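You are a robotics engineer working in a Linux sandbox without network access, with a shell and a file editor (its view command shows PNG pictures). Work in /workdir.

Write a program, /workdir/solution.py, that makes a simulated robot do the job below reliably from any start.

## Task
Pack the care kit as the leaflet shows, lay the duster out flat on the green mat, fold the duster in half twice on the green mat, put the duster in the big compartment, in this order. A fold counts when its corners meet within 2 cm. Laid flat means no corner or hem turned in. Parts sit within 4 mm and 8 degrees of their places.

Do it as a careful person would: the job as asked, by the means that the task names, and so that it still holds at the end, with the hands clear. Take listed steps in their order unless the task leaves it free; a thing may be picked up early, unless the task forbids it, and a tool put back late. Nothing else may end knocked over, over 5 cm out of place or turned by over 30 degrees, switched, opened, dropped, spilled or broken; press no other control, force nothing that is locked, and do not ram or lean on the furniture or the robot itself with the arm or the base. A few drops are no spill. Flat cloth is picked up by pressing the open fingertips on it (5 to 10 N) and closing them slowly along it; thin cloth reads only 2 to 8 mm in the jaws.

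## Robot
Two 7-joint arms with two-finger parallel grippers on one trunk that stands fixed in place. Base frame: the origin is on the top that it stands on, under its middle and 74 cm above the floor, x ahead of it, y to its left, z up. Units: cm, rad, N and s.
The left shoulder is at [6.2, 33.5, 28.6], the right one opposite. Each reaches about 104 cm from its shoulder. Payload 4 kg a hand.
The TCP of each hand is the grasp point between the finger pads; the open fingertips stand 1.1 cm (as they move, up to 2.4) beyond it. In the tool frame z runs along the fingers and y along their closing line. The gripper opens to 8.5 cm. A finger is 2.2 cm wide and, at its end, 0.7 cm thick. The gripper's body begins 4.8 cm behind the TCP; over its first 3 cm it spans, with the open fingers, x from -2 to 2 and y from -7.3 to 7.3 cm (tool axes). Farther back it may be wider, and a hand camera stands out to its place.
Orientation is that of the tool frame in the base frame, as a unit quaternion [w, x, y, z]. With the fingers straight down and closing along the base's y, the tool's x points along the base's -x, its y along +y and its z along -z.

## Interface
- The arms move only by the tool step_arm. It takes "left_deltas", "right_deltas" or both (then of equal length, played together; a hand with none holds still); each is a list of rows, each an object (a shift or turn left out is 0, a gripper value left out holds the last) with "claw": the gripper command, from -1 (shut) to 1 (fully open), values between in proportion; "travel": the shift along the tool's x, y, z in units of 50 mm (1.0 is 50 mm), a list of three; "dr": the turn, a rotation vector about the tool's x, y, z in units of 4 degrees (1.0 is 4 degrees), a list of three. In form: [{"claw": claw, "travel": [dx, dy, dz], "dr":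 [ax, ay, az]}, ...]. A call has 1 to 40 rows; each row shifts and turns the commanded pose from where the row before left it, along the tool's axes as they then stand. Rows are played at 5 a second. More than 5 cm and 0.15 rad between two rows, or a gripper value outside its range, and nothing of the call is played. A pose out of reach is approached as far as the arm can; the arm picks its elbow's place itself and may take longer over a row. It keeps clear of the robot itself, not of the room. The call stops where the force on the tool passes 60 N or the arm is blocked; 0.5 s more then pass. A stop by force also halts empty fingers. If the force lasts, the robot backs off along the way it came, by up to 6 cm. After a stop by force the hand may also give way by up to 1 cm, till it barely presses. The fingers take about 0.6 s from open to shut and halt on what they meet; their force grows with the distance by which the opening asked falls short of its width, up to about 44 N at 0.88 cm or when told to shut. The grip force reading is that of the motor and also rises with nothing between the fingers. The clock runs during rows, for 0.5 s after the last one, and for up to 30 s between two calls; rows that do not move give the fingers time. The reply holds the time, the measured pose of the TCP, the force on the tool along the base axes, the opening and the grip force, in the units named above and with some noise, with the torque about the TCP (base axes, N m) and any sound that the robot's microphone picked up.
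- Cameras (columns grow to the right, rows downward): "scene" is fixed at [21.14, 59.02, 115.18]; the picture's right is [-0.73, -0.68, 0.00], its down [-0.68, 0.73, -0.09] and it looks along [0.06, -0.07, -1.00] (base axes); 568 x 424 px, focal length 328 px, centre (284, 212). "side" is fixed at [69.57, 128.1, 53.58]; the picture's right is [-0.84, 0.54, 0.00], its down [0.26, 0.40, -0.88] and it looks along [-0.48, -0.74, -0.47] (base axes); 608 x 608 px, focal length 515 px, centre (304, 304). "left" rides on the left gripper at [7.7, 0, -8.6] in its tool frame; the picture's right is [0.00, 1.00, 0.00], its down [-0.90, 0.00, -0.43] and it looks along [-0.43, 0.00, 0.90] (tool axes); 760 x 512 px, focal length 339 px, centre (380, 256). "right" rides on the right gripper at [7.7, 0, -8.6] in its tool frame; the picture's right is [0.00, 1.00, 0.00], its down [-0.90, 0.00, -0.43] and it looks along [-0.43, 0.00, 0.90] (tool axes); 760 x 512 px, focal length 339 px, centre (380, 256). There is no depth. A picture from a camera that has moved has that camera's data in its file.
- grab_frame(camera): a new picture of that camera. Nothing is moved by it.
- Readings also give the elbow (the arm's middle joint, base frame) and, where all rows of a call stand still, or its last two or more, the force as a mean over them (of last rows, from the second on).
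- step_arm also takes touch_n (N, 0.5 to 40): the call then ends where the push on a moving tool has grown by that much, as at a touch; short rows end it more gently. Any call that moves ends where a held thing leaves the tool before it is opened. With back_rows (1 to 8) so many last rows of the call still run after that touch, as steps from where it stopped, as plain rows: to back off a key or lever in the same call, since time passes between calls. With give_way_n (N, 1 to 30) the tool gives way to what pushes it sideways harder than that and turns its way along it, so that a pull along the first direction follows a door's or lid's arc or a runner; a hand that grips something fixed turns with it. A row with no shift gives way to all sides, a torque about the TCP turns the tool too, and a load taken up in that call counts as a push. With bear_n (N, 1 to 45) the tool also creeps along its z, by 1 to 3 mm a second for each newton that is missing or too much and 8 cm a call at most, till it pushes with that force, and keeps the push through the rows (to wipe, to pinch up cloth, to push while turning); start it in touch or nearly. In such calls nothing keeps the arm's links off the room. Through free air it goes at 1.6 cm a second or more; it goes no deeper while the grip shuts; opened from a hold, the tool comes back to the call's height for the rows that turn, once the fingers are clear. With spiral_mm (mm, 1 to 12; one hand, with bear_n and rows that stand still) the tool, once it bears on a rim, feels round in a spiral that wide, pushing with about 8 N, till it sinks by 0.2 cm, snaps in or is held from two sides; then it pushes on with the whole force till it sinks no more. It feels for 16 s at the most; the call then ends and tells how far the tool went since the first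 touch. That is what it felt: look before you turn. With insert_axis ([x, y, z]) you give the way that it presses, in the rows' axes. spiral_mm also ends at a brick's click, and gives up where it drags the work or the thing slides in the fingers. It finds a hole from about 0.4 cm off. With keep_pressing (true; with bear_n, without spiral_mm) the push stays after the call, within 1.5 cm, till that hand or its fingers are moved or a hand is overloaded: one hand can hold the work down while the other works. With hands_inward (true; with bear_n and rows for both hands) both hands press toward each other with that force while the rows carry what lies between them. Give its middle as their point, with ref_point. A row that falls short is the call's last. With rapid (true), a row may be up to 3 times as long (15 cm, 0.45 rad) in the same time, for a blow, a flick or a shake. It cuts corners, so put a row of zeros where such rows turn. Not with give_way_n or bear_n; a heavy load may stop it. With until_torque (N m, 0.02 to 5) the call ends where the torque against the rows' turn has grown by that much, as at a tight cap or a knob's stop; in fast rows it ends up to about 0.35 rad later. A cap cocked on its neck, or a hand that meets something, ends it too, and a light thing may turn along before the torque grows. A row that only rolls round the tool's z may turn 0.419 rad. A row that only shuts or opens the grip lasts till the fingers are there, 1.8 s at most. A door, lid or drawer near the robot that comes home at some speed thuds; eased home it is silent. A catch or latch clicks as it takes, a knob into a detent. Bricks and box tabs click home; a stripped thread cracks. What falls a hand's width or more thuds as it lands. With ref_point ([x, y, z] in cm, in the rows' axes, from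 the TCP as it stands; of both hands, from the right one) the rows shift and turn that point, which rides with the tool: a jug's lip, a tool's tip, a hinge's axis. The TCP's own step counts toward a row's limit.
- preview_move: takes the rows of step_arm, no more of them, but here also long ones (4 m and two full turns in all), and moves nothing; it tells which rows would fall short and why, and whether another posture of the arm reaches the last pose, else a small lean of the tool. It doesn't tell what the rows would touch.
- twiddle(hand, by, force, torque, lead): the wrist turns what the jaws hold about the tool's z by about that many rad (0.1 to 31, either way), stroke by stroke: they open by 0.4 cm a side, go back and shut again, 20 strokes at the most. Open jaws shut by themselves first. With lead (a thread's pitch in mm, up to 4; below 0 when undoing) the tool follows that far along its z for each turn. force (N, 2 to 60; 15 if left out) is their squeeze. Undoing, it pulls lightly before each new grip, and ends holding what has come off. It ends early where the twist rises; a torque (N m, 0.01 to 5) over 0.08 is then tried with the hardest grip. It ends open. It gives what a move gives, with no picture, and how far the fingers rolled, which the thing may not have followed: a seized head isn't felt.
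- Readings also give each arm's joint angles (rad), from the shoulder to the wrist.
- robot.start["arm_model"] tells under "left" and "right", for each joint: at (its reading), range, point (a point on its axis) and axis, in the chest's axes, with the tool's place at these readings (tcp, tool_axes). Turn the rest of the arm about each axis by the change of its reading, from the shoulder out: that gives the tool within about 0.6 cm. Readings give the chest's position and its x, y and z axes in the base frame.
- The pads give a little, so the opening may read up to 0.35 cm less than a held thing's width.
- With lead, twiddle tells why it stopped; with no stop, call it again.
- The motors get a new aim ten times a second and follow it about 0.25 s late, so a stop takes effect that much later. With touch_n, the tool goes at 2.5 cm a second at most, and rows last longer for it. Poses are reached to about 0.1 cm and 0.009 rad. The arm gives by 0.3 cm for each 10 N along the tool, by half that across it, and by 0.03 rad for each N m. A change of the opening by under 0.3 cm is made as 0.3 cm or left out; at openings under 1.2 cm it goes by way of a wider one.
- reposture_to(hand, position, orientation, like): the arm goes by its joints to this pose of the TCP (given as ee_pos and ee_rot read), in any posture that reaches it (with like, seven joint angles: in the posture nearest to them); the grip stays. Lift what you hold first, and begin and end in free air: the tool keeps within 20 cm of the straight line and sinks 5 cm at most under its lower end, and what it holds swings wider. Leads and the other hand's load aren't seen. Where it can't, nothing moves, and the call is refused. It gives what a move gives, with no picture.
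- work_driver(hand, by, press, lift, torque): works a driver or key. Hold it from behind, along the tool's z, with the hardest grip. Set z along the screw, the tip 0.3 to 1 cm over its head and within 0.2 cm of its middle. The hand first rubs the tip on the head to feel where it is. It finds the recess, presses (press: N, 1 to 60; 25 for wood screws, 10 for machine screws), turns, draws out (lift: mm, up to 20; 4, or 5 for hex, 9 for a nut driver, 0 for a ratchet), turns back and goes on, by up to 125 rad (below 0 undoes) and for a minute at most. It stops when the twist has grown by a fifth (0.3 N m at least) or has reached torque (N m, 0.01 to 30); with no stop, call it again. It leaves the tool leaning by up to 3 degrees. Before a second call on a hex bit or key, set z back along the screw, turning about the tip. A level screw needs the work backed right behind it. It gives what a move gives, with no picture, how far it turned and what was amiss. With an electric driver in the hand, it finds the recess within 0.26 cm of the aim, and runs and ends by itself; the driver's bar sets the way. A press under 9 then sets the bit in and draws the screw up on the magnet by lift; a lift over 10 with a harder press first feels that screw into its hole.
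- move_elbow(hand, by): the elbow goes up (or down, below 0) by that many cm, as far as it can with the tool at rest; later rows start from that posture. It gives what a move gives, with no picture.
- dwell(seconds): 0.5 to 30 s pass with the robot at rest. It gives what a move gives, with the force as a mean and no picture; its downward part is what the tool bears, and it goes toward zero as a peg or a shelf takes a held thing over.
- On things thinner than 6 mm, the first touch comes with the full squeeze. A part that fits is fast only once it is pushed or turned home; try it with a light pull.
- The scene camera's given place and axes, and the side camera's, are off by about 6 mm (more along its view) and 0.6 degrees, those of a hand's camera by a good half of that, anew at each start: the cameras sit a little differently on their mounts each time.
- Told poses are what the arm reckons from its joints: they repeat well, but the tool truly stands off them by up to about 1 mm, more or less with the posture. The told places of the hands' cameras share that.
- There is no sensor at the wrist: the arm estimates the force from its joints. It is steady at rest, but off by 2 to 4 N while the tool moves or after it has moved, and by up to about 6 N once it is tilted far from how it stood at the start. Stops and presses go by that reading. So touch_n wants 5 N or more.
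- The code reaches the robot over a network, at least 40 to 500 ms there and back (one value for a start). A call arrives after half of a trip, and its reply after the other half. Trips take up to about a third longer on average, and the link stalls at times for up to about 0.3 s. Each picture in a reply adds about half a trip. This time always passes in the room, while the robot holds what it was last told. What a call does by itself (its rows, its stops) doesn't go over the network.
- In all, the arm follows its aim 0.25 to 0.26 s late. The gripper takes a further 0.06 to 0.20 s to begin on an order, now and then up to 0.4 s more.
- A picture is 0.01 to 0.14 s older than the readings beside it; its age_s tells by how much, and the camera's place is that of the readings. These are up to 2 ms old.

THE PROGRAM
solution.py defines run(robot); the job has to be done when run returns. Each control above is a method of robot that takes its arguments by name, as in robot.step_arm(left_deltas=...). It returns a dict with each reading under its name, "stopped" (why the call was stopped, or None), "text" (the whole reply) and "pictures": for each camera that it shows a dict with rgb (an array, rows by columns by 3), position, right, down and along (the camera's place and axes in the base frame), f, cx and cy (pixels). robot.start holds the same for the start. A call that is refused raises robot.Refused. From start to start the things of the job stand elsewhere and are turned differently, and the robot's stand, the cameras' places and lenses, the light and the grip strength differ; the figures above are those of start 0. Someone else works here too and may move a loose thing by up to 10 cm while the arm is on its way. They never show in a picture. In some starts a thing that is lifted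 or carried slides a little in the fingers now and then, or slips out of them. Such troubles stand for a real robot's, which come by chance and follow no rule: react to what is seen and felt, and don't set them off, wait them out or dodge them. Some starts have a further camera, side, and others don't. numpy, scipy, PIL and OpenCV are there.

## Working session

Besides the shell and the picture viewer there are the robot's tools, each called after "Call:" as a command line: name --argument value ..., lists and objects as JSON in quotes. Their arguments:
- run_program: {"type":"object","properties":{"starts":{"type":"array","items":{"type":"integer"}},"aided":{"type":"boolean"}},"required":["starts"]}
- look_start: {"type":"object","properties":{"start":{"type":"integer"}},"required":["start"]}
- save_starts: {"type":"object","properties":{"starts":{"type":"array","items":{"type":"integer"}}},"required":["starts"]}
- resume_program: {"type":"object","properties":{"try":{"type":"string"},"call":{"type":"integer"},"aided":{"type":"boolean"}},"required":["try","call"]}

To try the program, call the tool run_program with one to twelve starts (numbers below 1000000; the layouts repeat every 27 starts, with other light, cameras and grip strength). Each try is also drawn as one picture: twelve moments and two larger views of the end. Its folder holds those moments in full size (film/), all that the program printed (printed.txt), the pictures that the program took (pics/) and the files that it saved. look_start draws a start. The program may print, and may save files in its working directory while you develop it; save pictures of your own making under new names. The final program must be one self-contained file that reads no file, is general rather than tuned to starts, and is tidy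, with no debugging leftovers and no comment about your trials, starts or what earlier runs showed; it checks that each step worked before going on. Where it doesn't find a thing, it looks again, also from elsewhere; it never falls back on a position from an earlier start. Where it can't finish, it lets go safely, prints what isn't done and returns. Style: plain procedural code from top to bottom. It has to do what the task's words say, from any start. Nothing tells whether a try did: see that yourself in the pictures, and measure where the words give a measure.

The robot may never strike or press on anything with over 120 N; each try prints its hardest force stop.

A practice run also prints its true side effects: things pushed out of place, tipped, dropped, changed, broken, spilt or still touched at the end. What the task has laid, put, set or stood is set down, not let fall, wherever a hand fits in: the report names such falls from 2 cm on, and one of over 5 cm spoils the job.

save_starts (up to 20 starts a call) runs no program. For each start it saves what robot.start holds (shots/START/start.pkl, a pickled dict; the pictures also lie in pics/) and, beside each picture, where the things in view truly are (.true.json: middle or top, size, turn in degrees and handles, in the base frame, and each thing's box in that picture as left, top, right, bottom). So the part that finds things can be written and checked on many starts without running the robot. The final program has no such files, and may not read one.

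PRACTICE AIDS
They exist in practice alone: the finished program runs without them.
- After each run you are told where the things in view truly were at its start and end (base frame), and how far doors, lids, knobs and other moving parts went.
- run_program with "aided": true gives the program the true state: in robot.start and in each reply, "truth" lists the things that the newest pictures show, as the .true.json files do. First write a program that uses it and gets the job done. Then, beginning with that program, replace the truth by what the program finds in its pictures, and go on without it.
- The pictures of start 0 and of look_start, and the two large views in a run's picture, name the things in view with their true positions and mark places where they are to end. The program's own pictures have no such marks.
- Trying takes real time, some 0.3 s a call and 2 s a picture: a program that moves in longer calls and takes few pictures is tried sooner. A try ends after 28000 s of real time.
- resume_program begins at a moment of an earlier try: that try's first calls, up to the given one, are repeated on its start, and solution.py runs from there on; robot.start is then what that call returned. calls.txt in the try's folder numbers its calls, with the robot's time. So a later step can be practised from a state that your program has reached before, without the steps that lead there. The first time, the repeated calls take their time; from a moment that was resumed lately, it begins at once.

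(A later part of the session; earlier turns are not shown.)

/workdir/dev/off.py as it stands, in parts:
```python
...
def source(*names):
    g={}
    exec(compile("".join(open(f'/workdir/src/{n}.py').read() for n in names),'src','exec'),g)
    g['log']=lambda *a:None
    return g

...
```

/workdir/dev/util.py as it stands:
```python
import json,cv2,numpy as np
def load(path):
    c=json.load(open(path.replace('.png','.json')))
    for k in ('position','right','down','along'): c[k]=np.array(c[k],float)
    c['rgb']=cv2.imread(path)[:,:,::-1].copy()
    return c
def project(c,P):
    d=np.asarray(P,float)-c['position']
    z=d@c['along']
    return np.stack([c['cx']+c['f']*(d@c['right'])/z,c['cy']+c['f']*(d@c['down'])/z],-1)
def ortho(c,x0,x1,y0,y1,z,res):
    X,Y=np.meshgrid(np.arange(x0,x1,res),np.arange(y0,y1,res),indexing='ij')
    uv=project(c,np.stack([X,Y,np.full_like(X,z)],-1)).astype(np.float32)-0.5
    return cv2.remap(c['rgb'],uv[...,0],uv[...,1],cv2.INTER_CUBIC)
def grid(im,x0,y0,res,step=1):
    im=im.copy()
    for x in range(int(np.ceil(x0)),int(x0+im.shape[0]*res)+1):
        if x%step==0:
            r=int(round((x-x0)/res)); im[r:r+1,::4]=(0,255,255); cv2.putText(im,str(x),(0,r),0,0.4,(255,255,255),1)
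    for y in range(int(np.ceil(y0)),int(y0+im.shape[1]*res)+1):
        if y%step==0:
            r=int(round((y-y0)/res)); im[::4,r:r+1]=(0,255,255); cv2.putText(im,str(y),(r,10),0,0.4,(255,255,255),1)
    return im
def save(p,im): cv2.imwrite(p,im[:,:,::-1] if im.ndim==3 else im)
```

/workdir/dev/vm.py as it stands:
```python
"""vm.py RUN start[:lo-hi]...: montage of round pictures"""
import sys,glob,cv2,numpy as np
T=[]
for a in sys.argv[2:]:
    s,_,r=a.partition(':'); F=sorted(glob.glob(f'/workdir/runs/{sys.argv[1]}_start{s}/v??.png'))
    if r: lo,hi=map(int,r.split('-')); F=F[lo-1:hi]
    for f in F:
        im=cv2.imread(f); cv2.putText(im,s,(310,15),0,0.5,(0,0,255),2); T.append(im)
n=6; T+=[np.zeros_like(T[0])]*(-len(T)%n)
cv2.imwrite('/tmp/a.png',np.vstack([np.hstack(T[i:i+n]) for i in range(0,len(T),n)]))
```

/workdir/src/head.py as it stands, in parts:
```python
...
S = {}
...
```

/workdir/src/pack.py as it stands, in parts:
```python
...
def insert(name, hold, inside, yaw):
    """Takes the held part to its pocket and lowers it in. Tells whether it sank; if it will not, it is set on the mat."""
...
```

View /tmp/a.png

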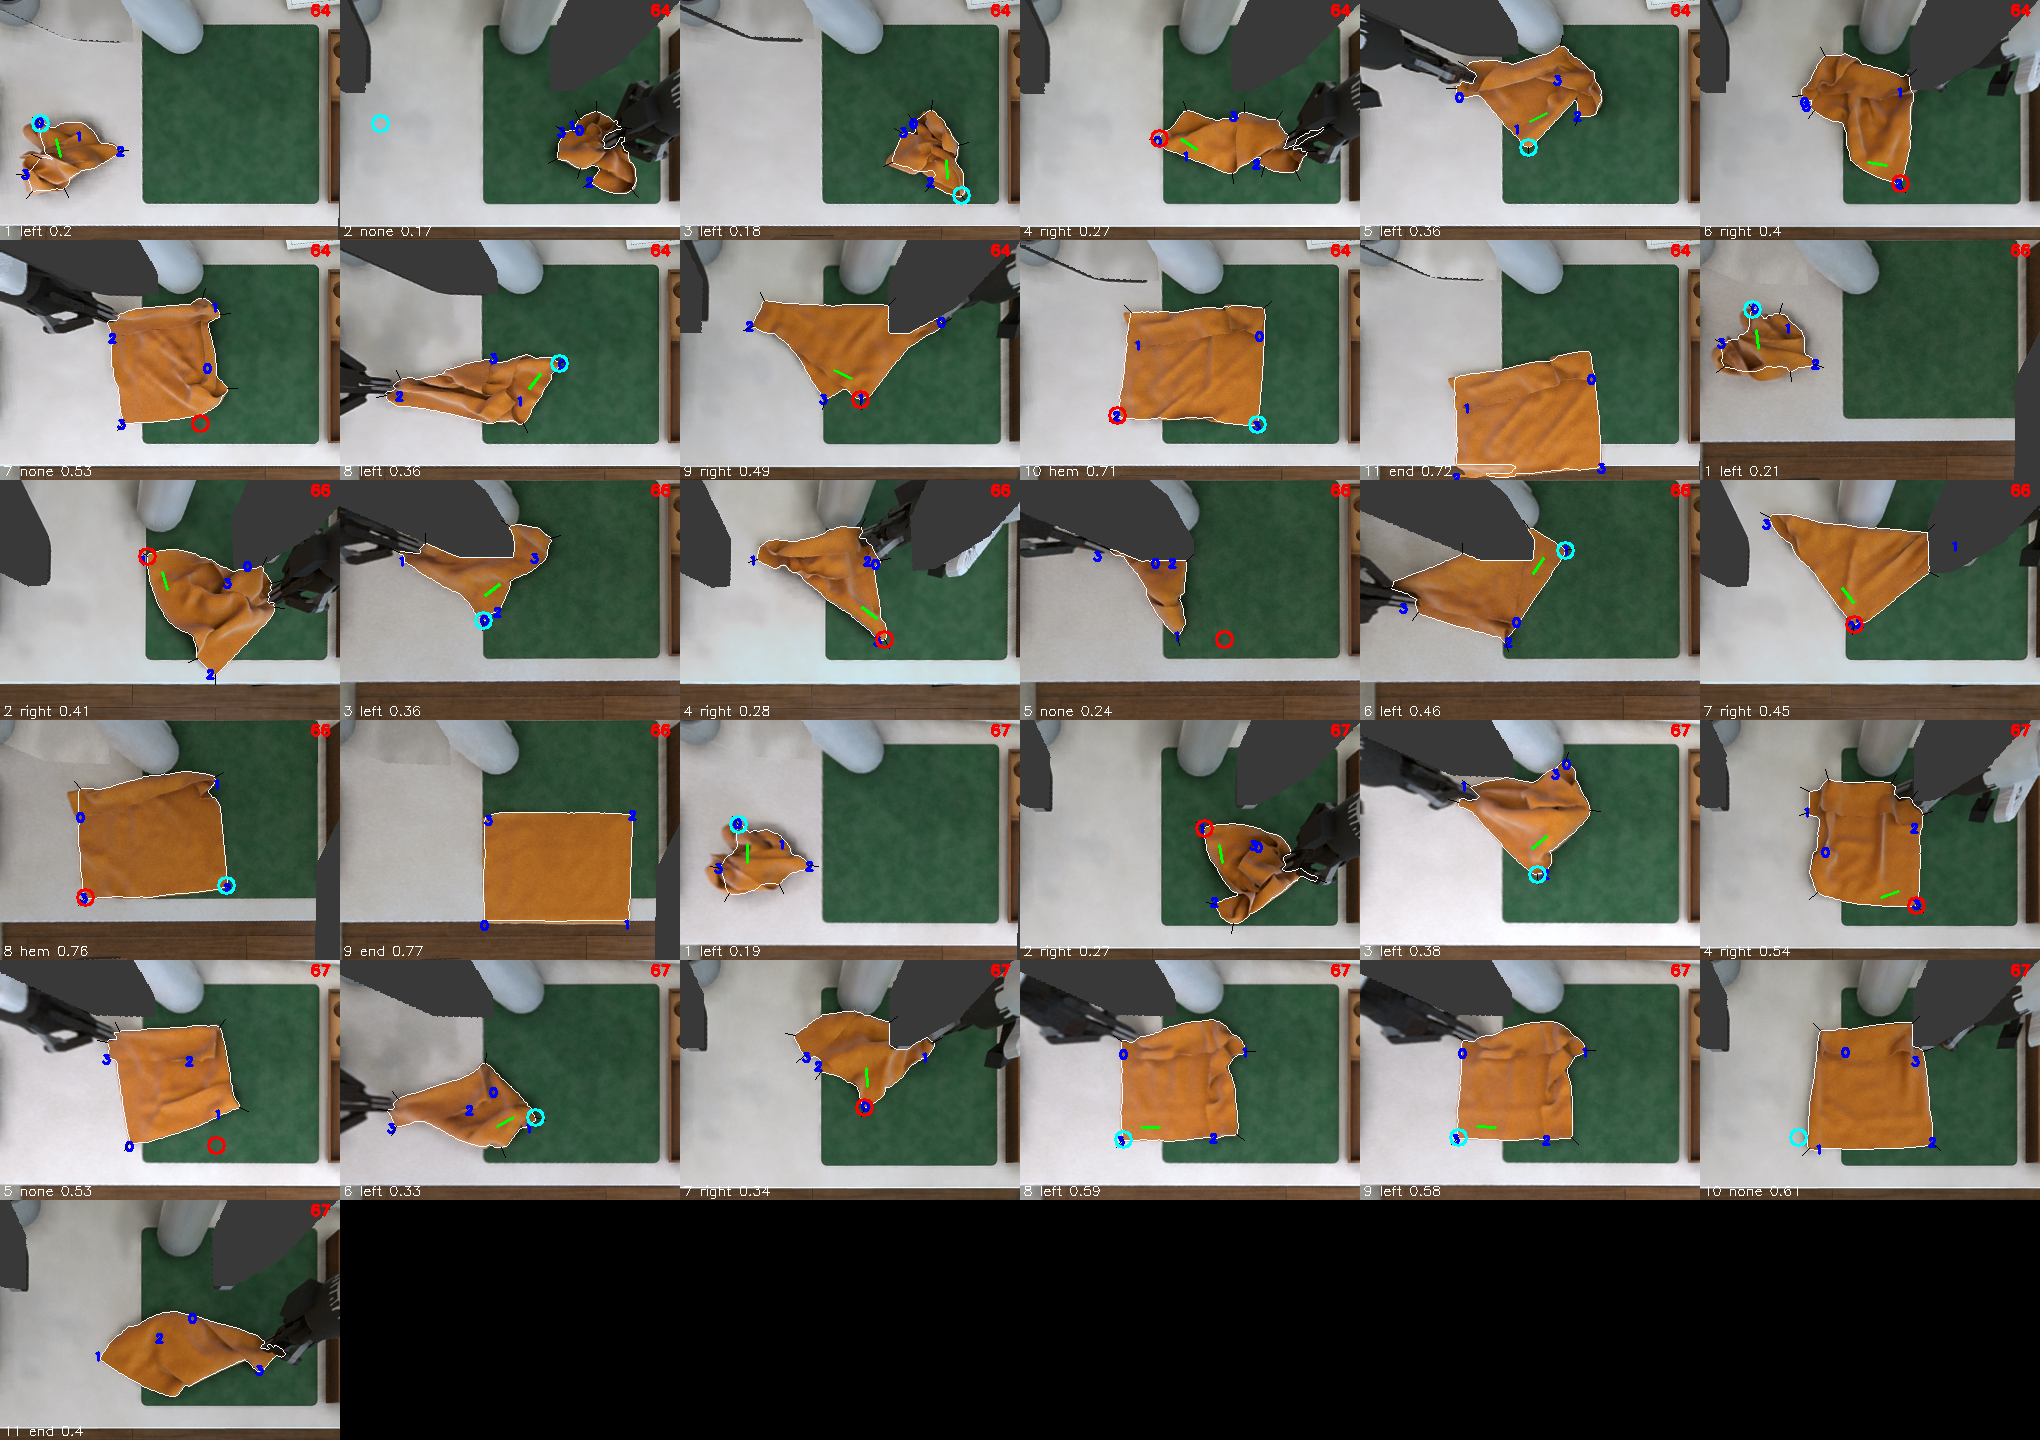

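```bash
cd /workdir; for s in 64 68 70; do echo == $s; awk '/ROUND .* hem/{f=1} f' runs/053_start$s/log.txt | grep -B1 -E "DUSTER slid|rim|HOLD corners|SHORT|SEEN" | grep -v "^--" | sed -E 's/\[-?[0-9.]+( -?[0-9.]+){6}\] \[[-0-9. ]+\]//g' | cut -c1-330; done; grep SEEN runs/053_start64/log.txt | tail -2 | cut -c1-300
```

```text
== 64
[134 t309 r1137] move {left: [[43.60 40.97 2.85 -1.57 0.00 0.00] [-0.04 -0.00 -0.29 0.00 -0.01 0.00] [-0.80 0.20 0.70] 0.00 ], right: [[43.60 20.77 2.85 -1.57 0.00 0.00] [0.20 -0.15 -0.36 -0.01 0.00 -0.00] [-3.20 1.40 4.30] 0.00 ]} None
[134 t309 r1137] DUSTER slid [[27.80 43.30 0.50] [33.50 18.60 1.30] [47.80 16.30 -1.70] [45.50 45.40 0.10]] 0.73 top 2.50
[139 t320 r1153] move {left: [[36.05 12.46 35.00 -3.14 -0.02 0.01] [0.02 0.11 -0.24 0.00 -0.01 -0.00] [-0.10 1.00 2.00] 8.52 ]} None
[140 t320 r1155] rim 16.12 45.36
[144 t338 r1177] move {left: [[47.61 45.56 1.38 -0.25 -0.26 -1.02] [-0.21 0.00 -0.27 0.00 0.00 0.00] [0.40 -1.90 -1.60] 0.00 ], right: [[47.61 15.92 1.38 -2.89 -0.26 1.02] [0.24 -0.21 -0.49 -0.00 0.00 -0.00] [-1.00 0.60 -2.10] 0.16 ]} None
[144 t338 r1177] HOLD corners {left: [0.00 [2.28 19.01]], right: [0.16 [1.68 13.97]]}
[150 t352 r1195] move {left: [[36.05 12.46 35.00 -3.14 -0.02 0.01] [-0.04 -0.08 -0.26 -0.01 -0.01 0.00] [-0.70 1.90 0.00] 8.52 ]} None
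[151 t352 r1197] SEEN 0 0 open 0.72 top 2.50 dist [25.42 33.50 17.80 14.29 29.31 29.07] z [0.50 1.30 -1.60 0.10] mid [15.98 -12.21] [[27.90 43.30 0.50] [33.50 18.50 1.30] [47.60 16.20 -1.60] [45.60 45.20 0.10]]
== 68
[77 t191 r569] move {left: [[43.61 45.20 2.85 -1.57 0.00 0.00] [-0.08 0.20 -0.36 0.00 -0.00 0.00] [-1.20 0.30 2.40] 0.00 ], right: [[43.61 25.00 2.85 -1.57 0.00 0.00] [0.01 -0.27 -0.30 0.01 0.00 0.00] [-2.50 3.10 3.10] 0.00 ]} None
[77 t191 r569] DUSTER slid [[19.60 42.70 3.10] [45.60 50.20 0.50] [47.80 21.00 -1.40] [24.90 19.00 0.10]] 0.89 top 3.10
[82 t204 r593] move {left: [[36.06 12.49 35.00 -3.14 -0.02 0.01] [0.13 0.24 -0.57 0.01 0.00 0.01] [0.30 -0.80 1.70] 8.51 ]} None
[83 t204 r595] rim 20.20 49.89
[87 t223 r622] move {left: [[47.62 50.08 1.38 -0.25 -0.26 -1.02] [-0.13 0.24 -0.34 0.01 0.01 0.01] [0.40 0.20 5.00] 0.00 ], right: [[47.62 20.01 1.38 -2.89 -0.26 1.02] [0.07 -0.39 -0.43 0.00 0.00 -0.00] [0.60 2.70 -1.40] 0.23 ]} stopped in row 12 (left hand): the held thing left the tool; the commanded pose is now the measured o
[87 t223 r622] SHORT {left: [[47.62 50.08 1.38 -0.25 -0.26 -1.02] [47.49 50.32 1.04 -0.24 -0.25 -1.01] [-0.65 1.36 0.23 0.95 -0.69 1.84 -1.91]], right: [[47.62 20.01 1.38 -2.89 -0.26 1.02] [47.69 19.62 0.95 -2.89 -0.26 1.01] [0.52 1.20 0.02 1.41 -1.51 1.01 0.96]]} stopped in row 12 (left hand): the held thing left the tool; the 
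[87 t223 r622] HOLD corners {left: [0.00 [1.78 27.15]], right: [0.23 [0.64 20.33]]}
[93 t239 r647] move {left: [[36.06 12.49 35.00 -3.14 -0.02 0.01] [-0.03 0.20 0.04 -0.00 -0.00 0.00] [0.30 -0.50 1.00] 8.51 ]} None
[94 t239 r648] SEEN 0 0 open 0.83 top 2.40 dist [27.97 36.29 26.34 28.22 36.07 20.24] z [2.40 0.20 -3.70 0.10] mid [11.92 -10.05] [[18.80 43.50 2.40] [46.20 49.10 0.20] [47.20 20.90 -3.70] [27.10 18.50 0.10]]
[99 t255 r681] move {left: [[35.91 44.72 2.85 -1.57 0.00 0.00] [0.03 0.07 -0.15 -0.00 0.01 -0.00] [3.70 1.00 3.50] 0.00 ], right: [[35.91 24.52 2.85 -1.57 0.00 0.00] [0.28 0.06 -0.12 -0.00 0.01 0.00] [3.30 0.80 4.20] 0.00 ]} None
[99 t255 r681] DUSTER slid [[18.60 41.80 2.40] [41.90 49.60 0.90] [46.00 20.90 -0.20] [27.10 18.50 0.10]] 0.76 top 2.90
[104 t266 r703] move {left: [[36.06 12.49 35.00 -3.14 -0.02 0.01] [-0.14 0.04 -0.27 -0.01 -0.00 0.00] [1.10 1.60 1.40] 8.51 ]} None
[105 t266 r704] SEEN 0 0 open 0.76 top 2.90 dist [24.54 34.44 24.80 28.98 34.35 18.94] z [2.40 0.80 -0.10 0.10] mid [10.47 -10.40] [[18.60 41.80 2.40] [41.90 49.50 0.80] [45.90 20.80 -0.10] [27.10 18.50 0.10]]
[110 t282 r738] move {left: [[35.91 44.75 2.85 -1.57 0.00 0.00] [0.01 0.00 -0.18 -0.01 0.00 -0.00] [0.60 0.10 3.20] 0.00 ], right: [[35.91 24.55 2.85 -1.57 0.00 0.00] [0.24 0.16 -0.10 -0.01 0.00 0.01] [2.80 5.20 2.70] 0.00 ]} None
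[110 t282 r738] DUSTER slid [[18.60 41.80 2.30] [40.70 49.10 1.00] [41.70 20.30 0.10] [27.10 18.50 0.10]] 0.66 top 3.10
[115 t293 r759] move {left: [[36.06 12.49 35.00 -3.14 -0.02 0.01] [-0.18 0.03 -0.17 -0.00 0.00 0.00] [0.80 1.30 0.00] 8.51 ]} None
[116 t293 r760] SEEN 0 0 open 0.66 top 3.10 dist [23.24 31.71 24.80 28.63 33.39 15.02] z [2.30 0.80 0.10 0.10] mid [9.19 -10.62] [[18.60 41.80 2.30] [40.70 49.00 0.80] [42.00 20.40 0.10] [27.10 18.50 0.10]]
[121 t308 r798] move {left: [[43.61 44.45 2.85 -1.57 0.00 0.00] [-0.05 0.03 -0.35 -0.00 -0.00 -0.00] [-1.50 -0.60 3.60] 0.00 ], right: [[43.61 24.25 2.85 -1.57 0.00 0.00] [0.16 0.04 -0.32 0.00 0.01 0.00] [0.10 0.70 2.80] 0.00 ]} None
[121 t308 r798] DUSTER slid [[18.60 43.80 2.20] [46.60 49.20 0.40] [46.90 20.20 -2.40] [27.10 18.50 0.10]] 0.86 top 2.20
[126 t319 r821] move {left: [[36.06 12.49 35.00 -3.14 -0.02 0.01] [-0.17 0.03 -0.28 -0.00 -0.00 0.00] [0.30 0.90 -0.50] 8.51 ]} None
[127 t319 r822] rim 19.40 48.98
[131 t337 r846] move {left: [[47.62 49.17 1.38 -0.25 -0.26 -1.02] [-0.09 -0.08 -0.36 -0.00 -0.00 -0.00] [1.40 0.50 4.30] 0.16 ], right: [[47.62 19.20 1.38 -2.89 -0.26 1.02] [0.07 0.15 -0.36 -0.00 0.00 0.00] [3.50 4.40 0.10] 0.29 ]} None
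[131 t337 r846] HOLD corners {left: [0.16 [2.17 27.12]], right: [0.29 [1.55 20.29]]}
[133 t340 r855] move {left: [[47.62 52.17 5.38 -0.25 -0.26 -1.02] [-0.04 -2.97 -0.53 -0.00 -0.00 -0.01] [2.00 0.00 3.50] 0.16 ], right: [[47.62 16.20 5.38 -2.89 -0.26 1.02] [-0.17 2.88 -0.33 -0.00 -0.00 0.01] [0.30 6.20 -1.00] 0.23 ]} stopped in row 4 (left hand): the force on the tool changed by as much as was asked; the comman
[133 t340 r855] SHORT {left: [[47.62 52.17 5.38 -0.25 -0.26 -1.02] [47.58 49.20 4.85 -0.25 -0.26 -1.03] [-0.62 1.29 0.25 1.00 -0.70 1.88 -1.91]], right: [[47.62 16.20 5.38 -2.89 -0.26 1.02] [47.45 19.08 5.05 -2.89 -0.26 1.03] [0.49 1.12 -0.01 1.46 -1.47 1.01 0.92]]} stopped in row 4 (left hand): the force on the tool changed by 
[140 t366 r921] move {left: [[36.06 12.49 35.00 -3.14 -0.02 0.01] [-0.10 -0.17 -0.22 -0.00 0.00 0.01] [-0.50 0.60 1.90] 8.48 ]} None
[141 t366 r922] SEEN 0 0 open 1.00 top 1.70 dist [29.56 40.41 29.16 29.20 41.57 28.06] z [0.20 0.30 1.70 0.40] mid [4.02 -3.17] [[42.20 53.50 0.20] [12.70 55.40 0.30] [12.40 26.20 1.70] [40.40 24.40 0.40]]
== 70
[78 t193 r571] move {left: [[43.59 42.32 2.85 -1.57 0.00 0.00] [0.33 -0.07 -0.33 -0.00 0.00 0.00] [-0.80 -1.00 4.90] 0.00 ], right: [[43.59 22.12 2.85 -1.57 0.00 0.00] [0.04 -0.21 -0.27 0.00 -0.00 0.00] [-1.60 5.00 5.70] 0.00 ]} None
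[78 t193 r571] DUSTER slid [[46.90 17.70 -2.60] [32.60 16.50 2.50] [38.50 42.30 0.60] [46.30 46.90 -0.30]] 0.66 top 2.60
[83 t205 r593] move {left: [[36.04 12.48 35.00 -3.14 -0.02 0.01] [0.18 -0.16 -0.53 0.00 -0.00 -0.00] [-0.40 -0.20 0.30] 8.53 ]} None
[84 t205 r595] rim 17.11 46.51
[88 t223 r618] move {left: [[47.60 46.70 1.38 -0.25 -0.26 -1.02] [0.31 -0.26 -0.48 -0.01 -0.00 0.00] [2.00 -1.40 -0.10] 0.15 ], right: [[47.60 16.92 1.38 -2.89 -0.26 1.02] [0.01 -0.18 -0.52 -0.00 0.00 0.00] [-0.40 4.40 -2.60] 0.28 ]} None
[88 t223 r618] HOLD corners {left: [0.15 [2.28 8.74]], right: [0.28 [1.66 14.22]]}
[90 t226 r629] move {left: [[47.60 49.70 5.38 -0.25 -0.26 -1.02] [0.34 -2.88 -0.54 -0.01 -0.00 -0.00] [1.50 -4.40 0.60] 0.15 ], right: [[47.60 13.92 5.38 -2.89 -0.26 1.02] [-0.09 2.65 -0.51 -0.01 0.00 0.00] [0.00 4.90 -0.70] 0.28 ]} stopped in row 4 (left hand): the force on the tool changed by as much as was asked; the commande
[90 t226 r629] SHORT {left: [[47.60 49.70 5.38 -0.25 -0.26 -1.02] [47.94 46.82 4.84 -0.26 -0.26 -1.02] [-0.56 1.26 0.30 1.08 -0.75 1.85 -1.88]], right: [[47.60 13.92 5.38 -2.89 -0.26 1.02] [47.51 16.57 4.87 -2.90 -0.26 1.02] [0.36 1.12 -0.16 1.50 -1.35 0.92 0.93]]} stopped in row 4 (left hand): the force on the tool changed by a
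[97 t252 r694] move {left: [[36.04 12.48 35.00 -3.14 -0.02 0.01] [-0.06 -0.10 -0.18 -0.00 -0.00 0.01] [0.20 -1.20 0.90] 8.53 ]} None
[98 t252 r696] SEEN 0 0 open 1.00 top 1.60 dist [28.37 40.46 29.41 28.78 41.81 29.82] z [1.60 0.10 0.30 0.30] mid [4.31 -3.38] [[12.20 26.20 1.60] [40.50 24.20 0.10] [42.60 52.90 0.30] [12.90 55.60 0.30]]
[129 t293 r1103] SEEN 0 0 open 0.71 top 2.50 dist [24.27 32.77 18.01 14.77 28.57 28.07] z [0.50 1.30 0.70 0.30] mid [5.40 -11.47] [[19.10 44.90 0.50] [21.00 20.70 1.30] [35.10 16.30 0.70] [37.10 44.30 0.30]]
[151 t352 r1197] SEEN 0 0 open 0.72 top 2.50 dist [25.42 33.50 17.80 14.29 29.31 29.07] z [0.50 1.30 -1.60 0.10] mid [15.98 -12.21] [[27.90 43.30 0.50] [33.50 18.50 1.30] [47.60 16.20 -1.60] [45.60 45.20 0.10]]
```

```bash
cd /workdir; python3 dev/vm.py 053 65 68 70
```

```text
(no output)
```

View /tmp/a.png

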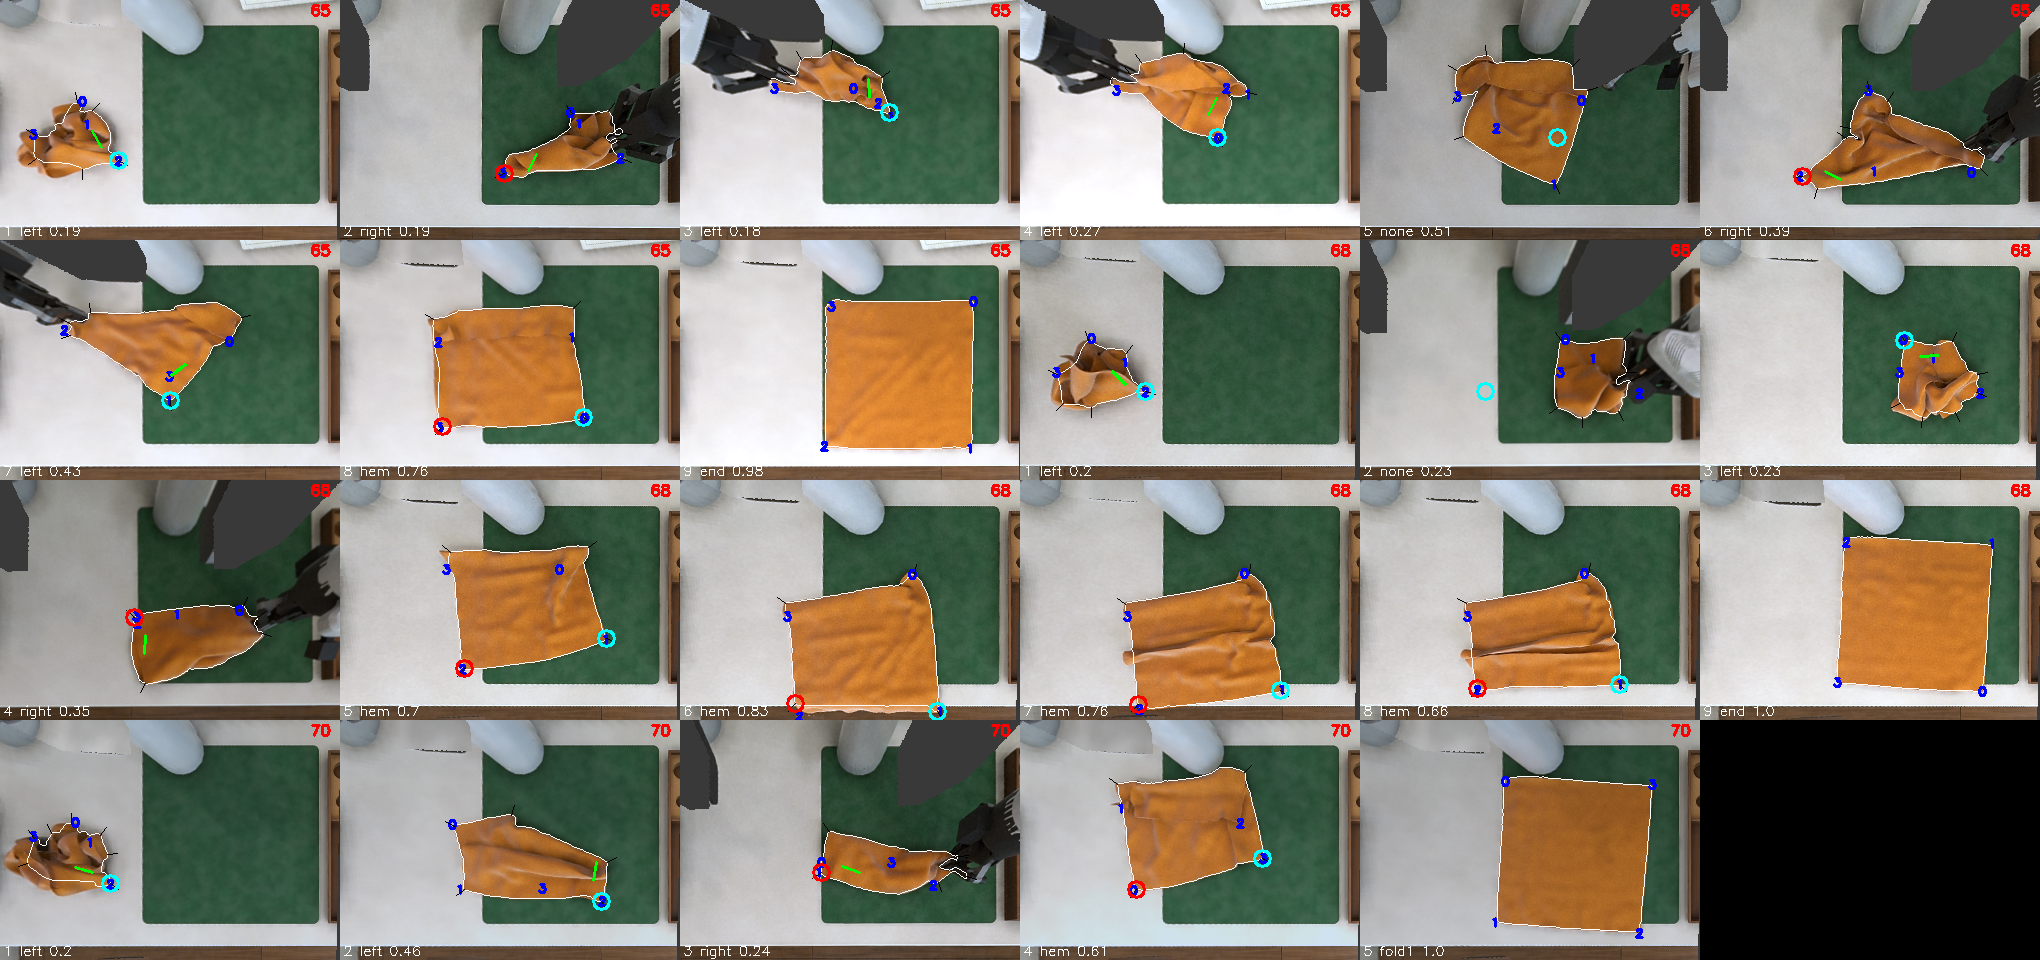

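```bash
cd /workdir; cat dev/off.py; cat > dev/t17.py <<'EOF'
"""overhang vs floor"""
import sys; sys.path.insert(0,'/workdir/dev')
import off,glob,pickle,numpy as np,cv2
G=off.source('head','motion','see','kit','pack','cloth'); S=G['S']
T=[]
for d in sorted(glob.glob('/workdir/runs/05[0-3]_*')):
    for f in sorted(glob.glob(d+'/k*.pkl')):
        k=pickle.load(open(f,'rb'))
        if 'lay_flat' not in k['by'] or k['tool'][1,3]>30: continue
        S['white']=k['white']; S['mount']=k['mount']
        shot=dict(k,rgb=cv2.imdecode(k['png'],1)); v=G['prepared'](shot,k['hand'],k['tool'],k['gap'])
        e=k['edge']; corner=np.array([e-4,10]); im=G['from_above'](v,v['img'],corner,(12,46),0.2,0.1); hsv=G['from_above'](v,v['hsv'],corner,(12,46),0.2,0.1)
        fl=hsv[85:].reshape(-1,3); fl=fl[np.isfinite(fl[:,0])]; C=np.array(k['truth']['duster']['own_corners']); far=C[np.argsort(-C[:,0])[:2]]
        ym=int((far[:,1].mean()-10)*10); ov=hsv[43:48,ym-60:ym+60].reshape(-1,3)
        print(d[-11:],'floor H%s S%s V%s'%tuple(np.percentile(fl[:,i],[2,98]).round(2) for i in range(3)),'over H%s S%s V%s'%tuple(np.nanpercentile(ov[:,i],[10,90]).round(2) for i in range(3)))
        im=np.clip(np.nan_to_num(im)*190,0,255).astype(np.uint8)[:,:,::-1].copy()
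        for c in far: cv2.circle(im,(int((c[1]-10)*10),int((c[0]-corner[0])*10)),3,(255,0,0),-1); cv2.putText(im,'%.1f'%c[2],(int((c[1]-10)*10),110),0,0.4,(255,255,255))
        T.append(im)
T+=[T[0]*0]*(-len(T)%3)
cv2.imwrite('/tmp/a.png',np.vstack([np.hstack(T[i:i+3]) for i in range(0,len(T),3)]))
EOF
python3 dev/t17.py
```

```text
"""offline helpers: exec the src files into one namespace"""
import sys,glob,json,pickle
sys.path.insert(0,'/workdir/dev')
import util
def source(*names):
    g={}
    exec(compile("".join(open(f'/workdir/src/{n}.py').read() for n in names),'src','exec'),g)
    g['log']=lambda *a:None
    return g

import re,numpy as np,cv2
def old_view(G,path,gap=8.5):
    s=util.load(path); R=np.column_stack([s['right'],s['down'],s['along']])
    Rt=R@np.array([[0,-.9026,-.4305],[1,0,0],[0,-.4305,.9026]]).T
    T=np.eye(4); T[:3,:3]=Rt; T[:3,3]=s['position']-Rt@[7.7,0,-8.6]
    return G['prepared'](s,'left',T,gap)
def run_mount(d):
    v=[float(x) for x in re.findall(r'-?\d+\.\d+',[l for l in open(d+'/log.txt') if 'CASE' in l][0].split('CASE')[1])]
    return np.r_[v[3:6],np.radians(v[6:9])]
def kept(G,path):
    d=pickle.load(open(path,'rb')); d['rgb']=cv2.imdecode(d['png'],1)
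    G['S'].update(mount=d['mount'],white=d['white'],case=d['case'],parts=d['parts'],mat=d['mat'],edge=d['edge'])
    return G['prepared'](d,d['hand'],d['tool'],d['gap']),d
def rgb8(v,scale=1):
    im=np.clip(np.nan_to_num(v['img'],nan=.6)*190,0,255).astype(np.uint8)
    return cv2.resize(im,None,fx=scale,fy=scale,interpolation=cv2.INTER_CUBIC)
051_start56 floor H[20.84 27.44] S[0.34 0.52] V[0.39 0.51] over H[24.73 29.22] S[0.35 0.76] V[0.87 1.  ]
051_start57 floor H[21.82 27.66] S[0.32 0.5 ] V[0.5  0.64] over H[26.72 29.63] S[0.48 0.71] V[1.2  1.24]
051_start57 floor H[22.12 27.73] S[0.32 0.51] V[0.46 0.59] over H[28.64 29.49] S[0.61 0.69] V[1.12 1.16]
051_start57 floor H[22.22 27.77] S[0.32 0.52] V[0.45 0.57] over H[22.79 28.27] S[0.28 0.58] V[1.07 1.13]
051_start58 floor H[20.97 26.99] S[0.29 0.5 ] V[0.45 0.59] over H[25.26 30.51] S[0.43 0.79] V[0.5  1.15]
052_start55 floor H[21.85 28.32] S[0.36 0.54] V[0.39 0.51] over H[28.95 29.88] S[0.73 0.8 ] V[0.96 1.01]
052_start59 floor H[20.05 27.19] S[0.3  0.51] V[0.46 0.6 ] over H[27.89 29.26] S[0.69 0.79] V[1.03 1.12]
053_start64 floor H[22.17 27.65] S[0.32 0.51] V[0.45 0.56] over H[25.57 29.83] S[0.71 0.81] V[0.87 1.1 ]
053_start65 floor H[20.03 26.89] S[0.3  0.51] V[0.46 0.63] over H[27.52 29.9 ] S[0.55 0.7 ] V[1.15 1.2 ]
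053_start66 floor H[21.48 27.89] S[0.36 0.52] V[0.42 0.56] over H[26.8  29.93] S[0.48 0.65] V[1.01 1.05]
053_start68 floor H[19.64 27.84] S[0.28 0.51] V[0.44 0.63] over H[29.13 30.07] S[0.66 0.75] V[1.15 1.2 ]
053_start68 floor H[19.27 27.85] S[0.27 0.51] V[0.44 0.6 ] over H[26.11 29.41] S[0.43 0.67] V[1.11 1.17]
053_start69 floor H[19.35 28.5 ] S[0.3  0.53] V[0.42 0.58] over H[29.04 30.1 ] S[0.72 0.8 ] V[1.05 1.13]
053_start70 floor H[18.53 26.67] S[0.25 0.48] V[0.39 0.55] over H[27.49 29.54] S[0.57 0.7 ] V[1.   1.03]
053_start71 floor H[19.61 27.17] S[0.29 0.51] V[0.48 0.63] over H[26.2  28.92] S[0.5  0.72] V[1.17 1.25]
```

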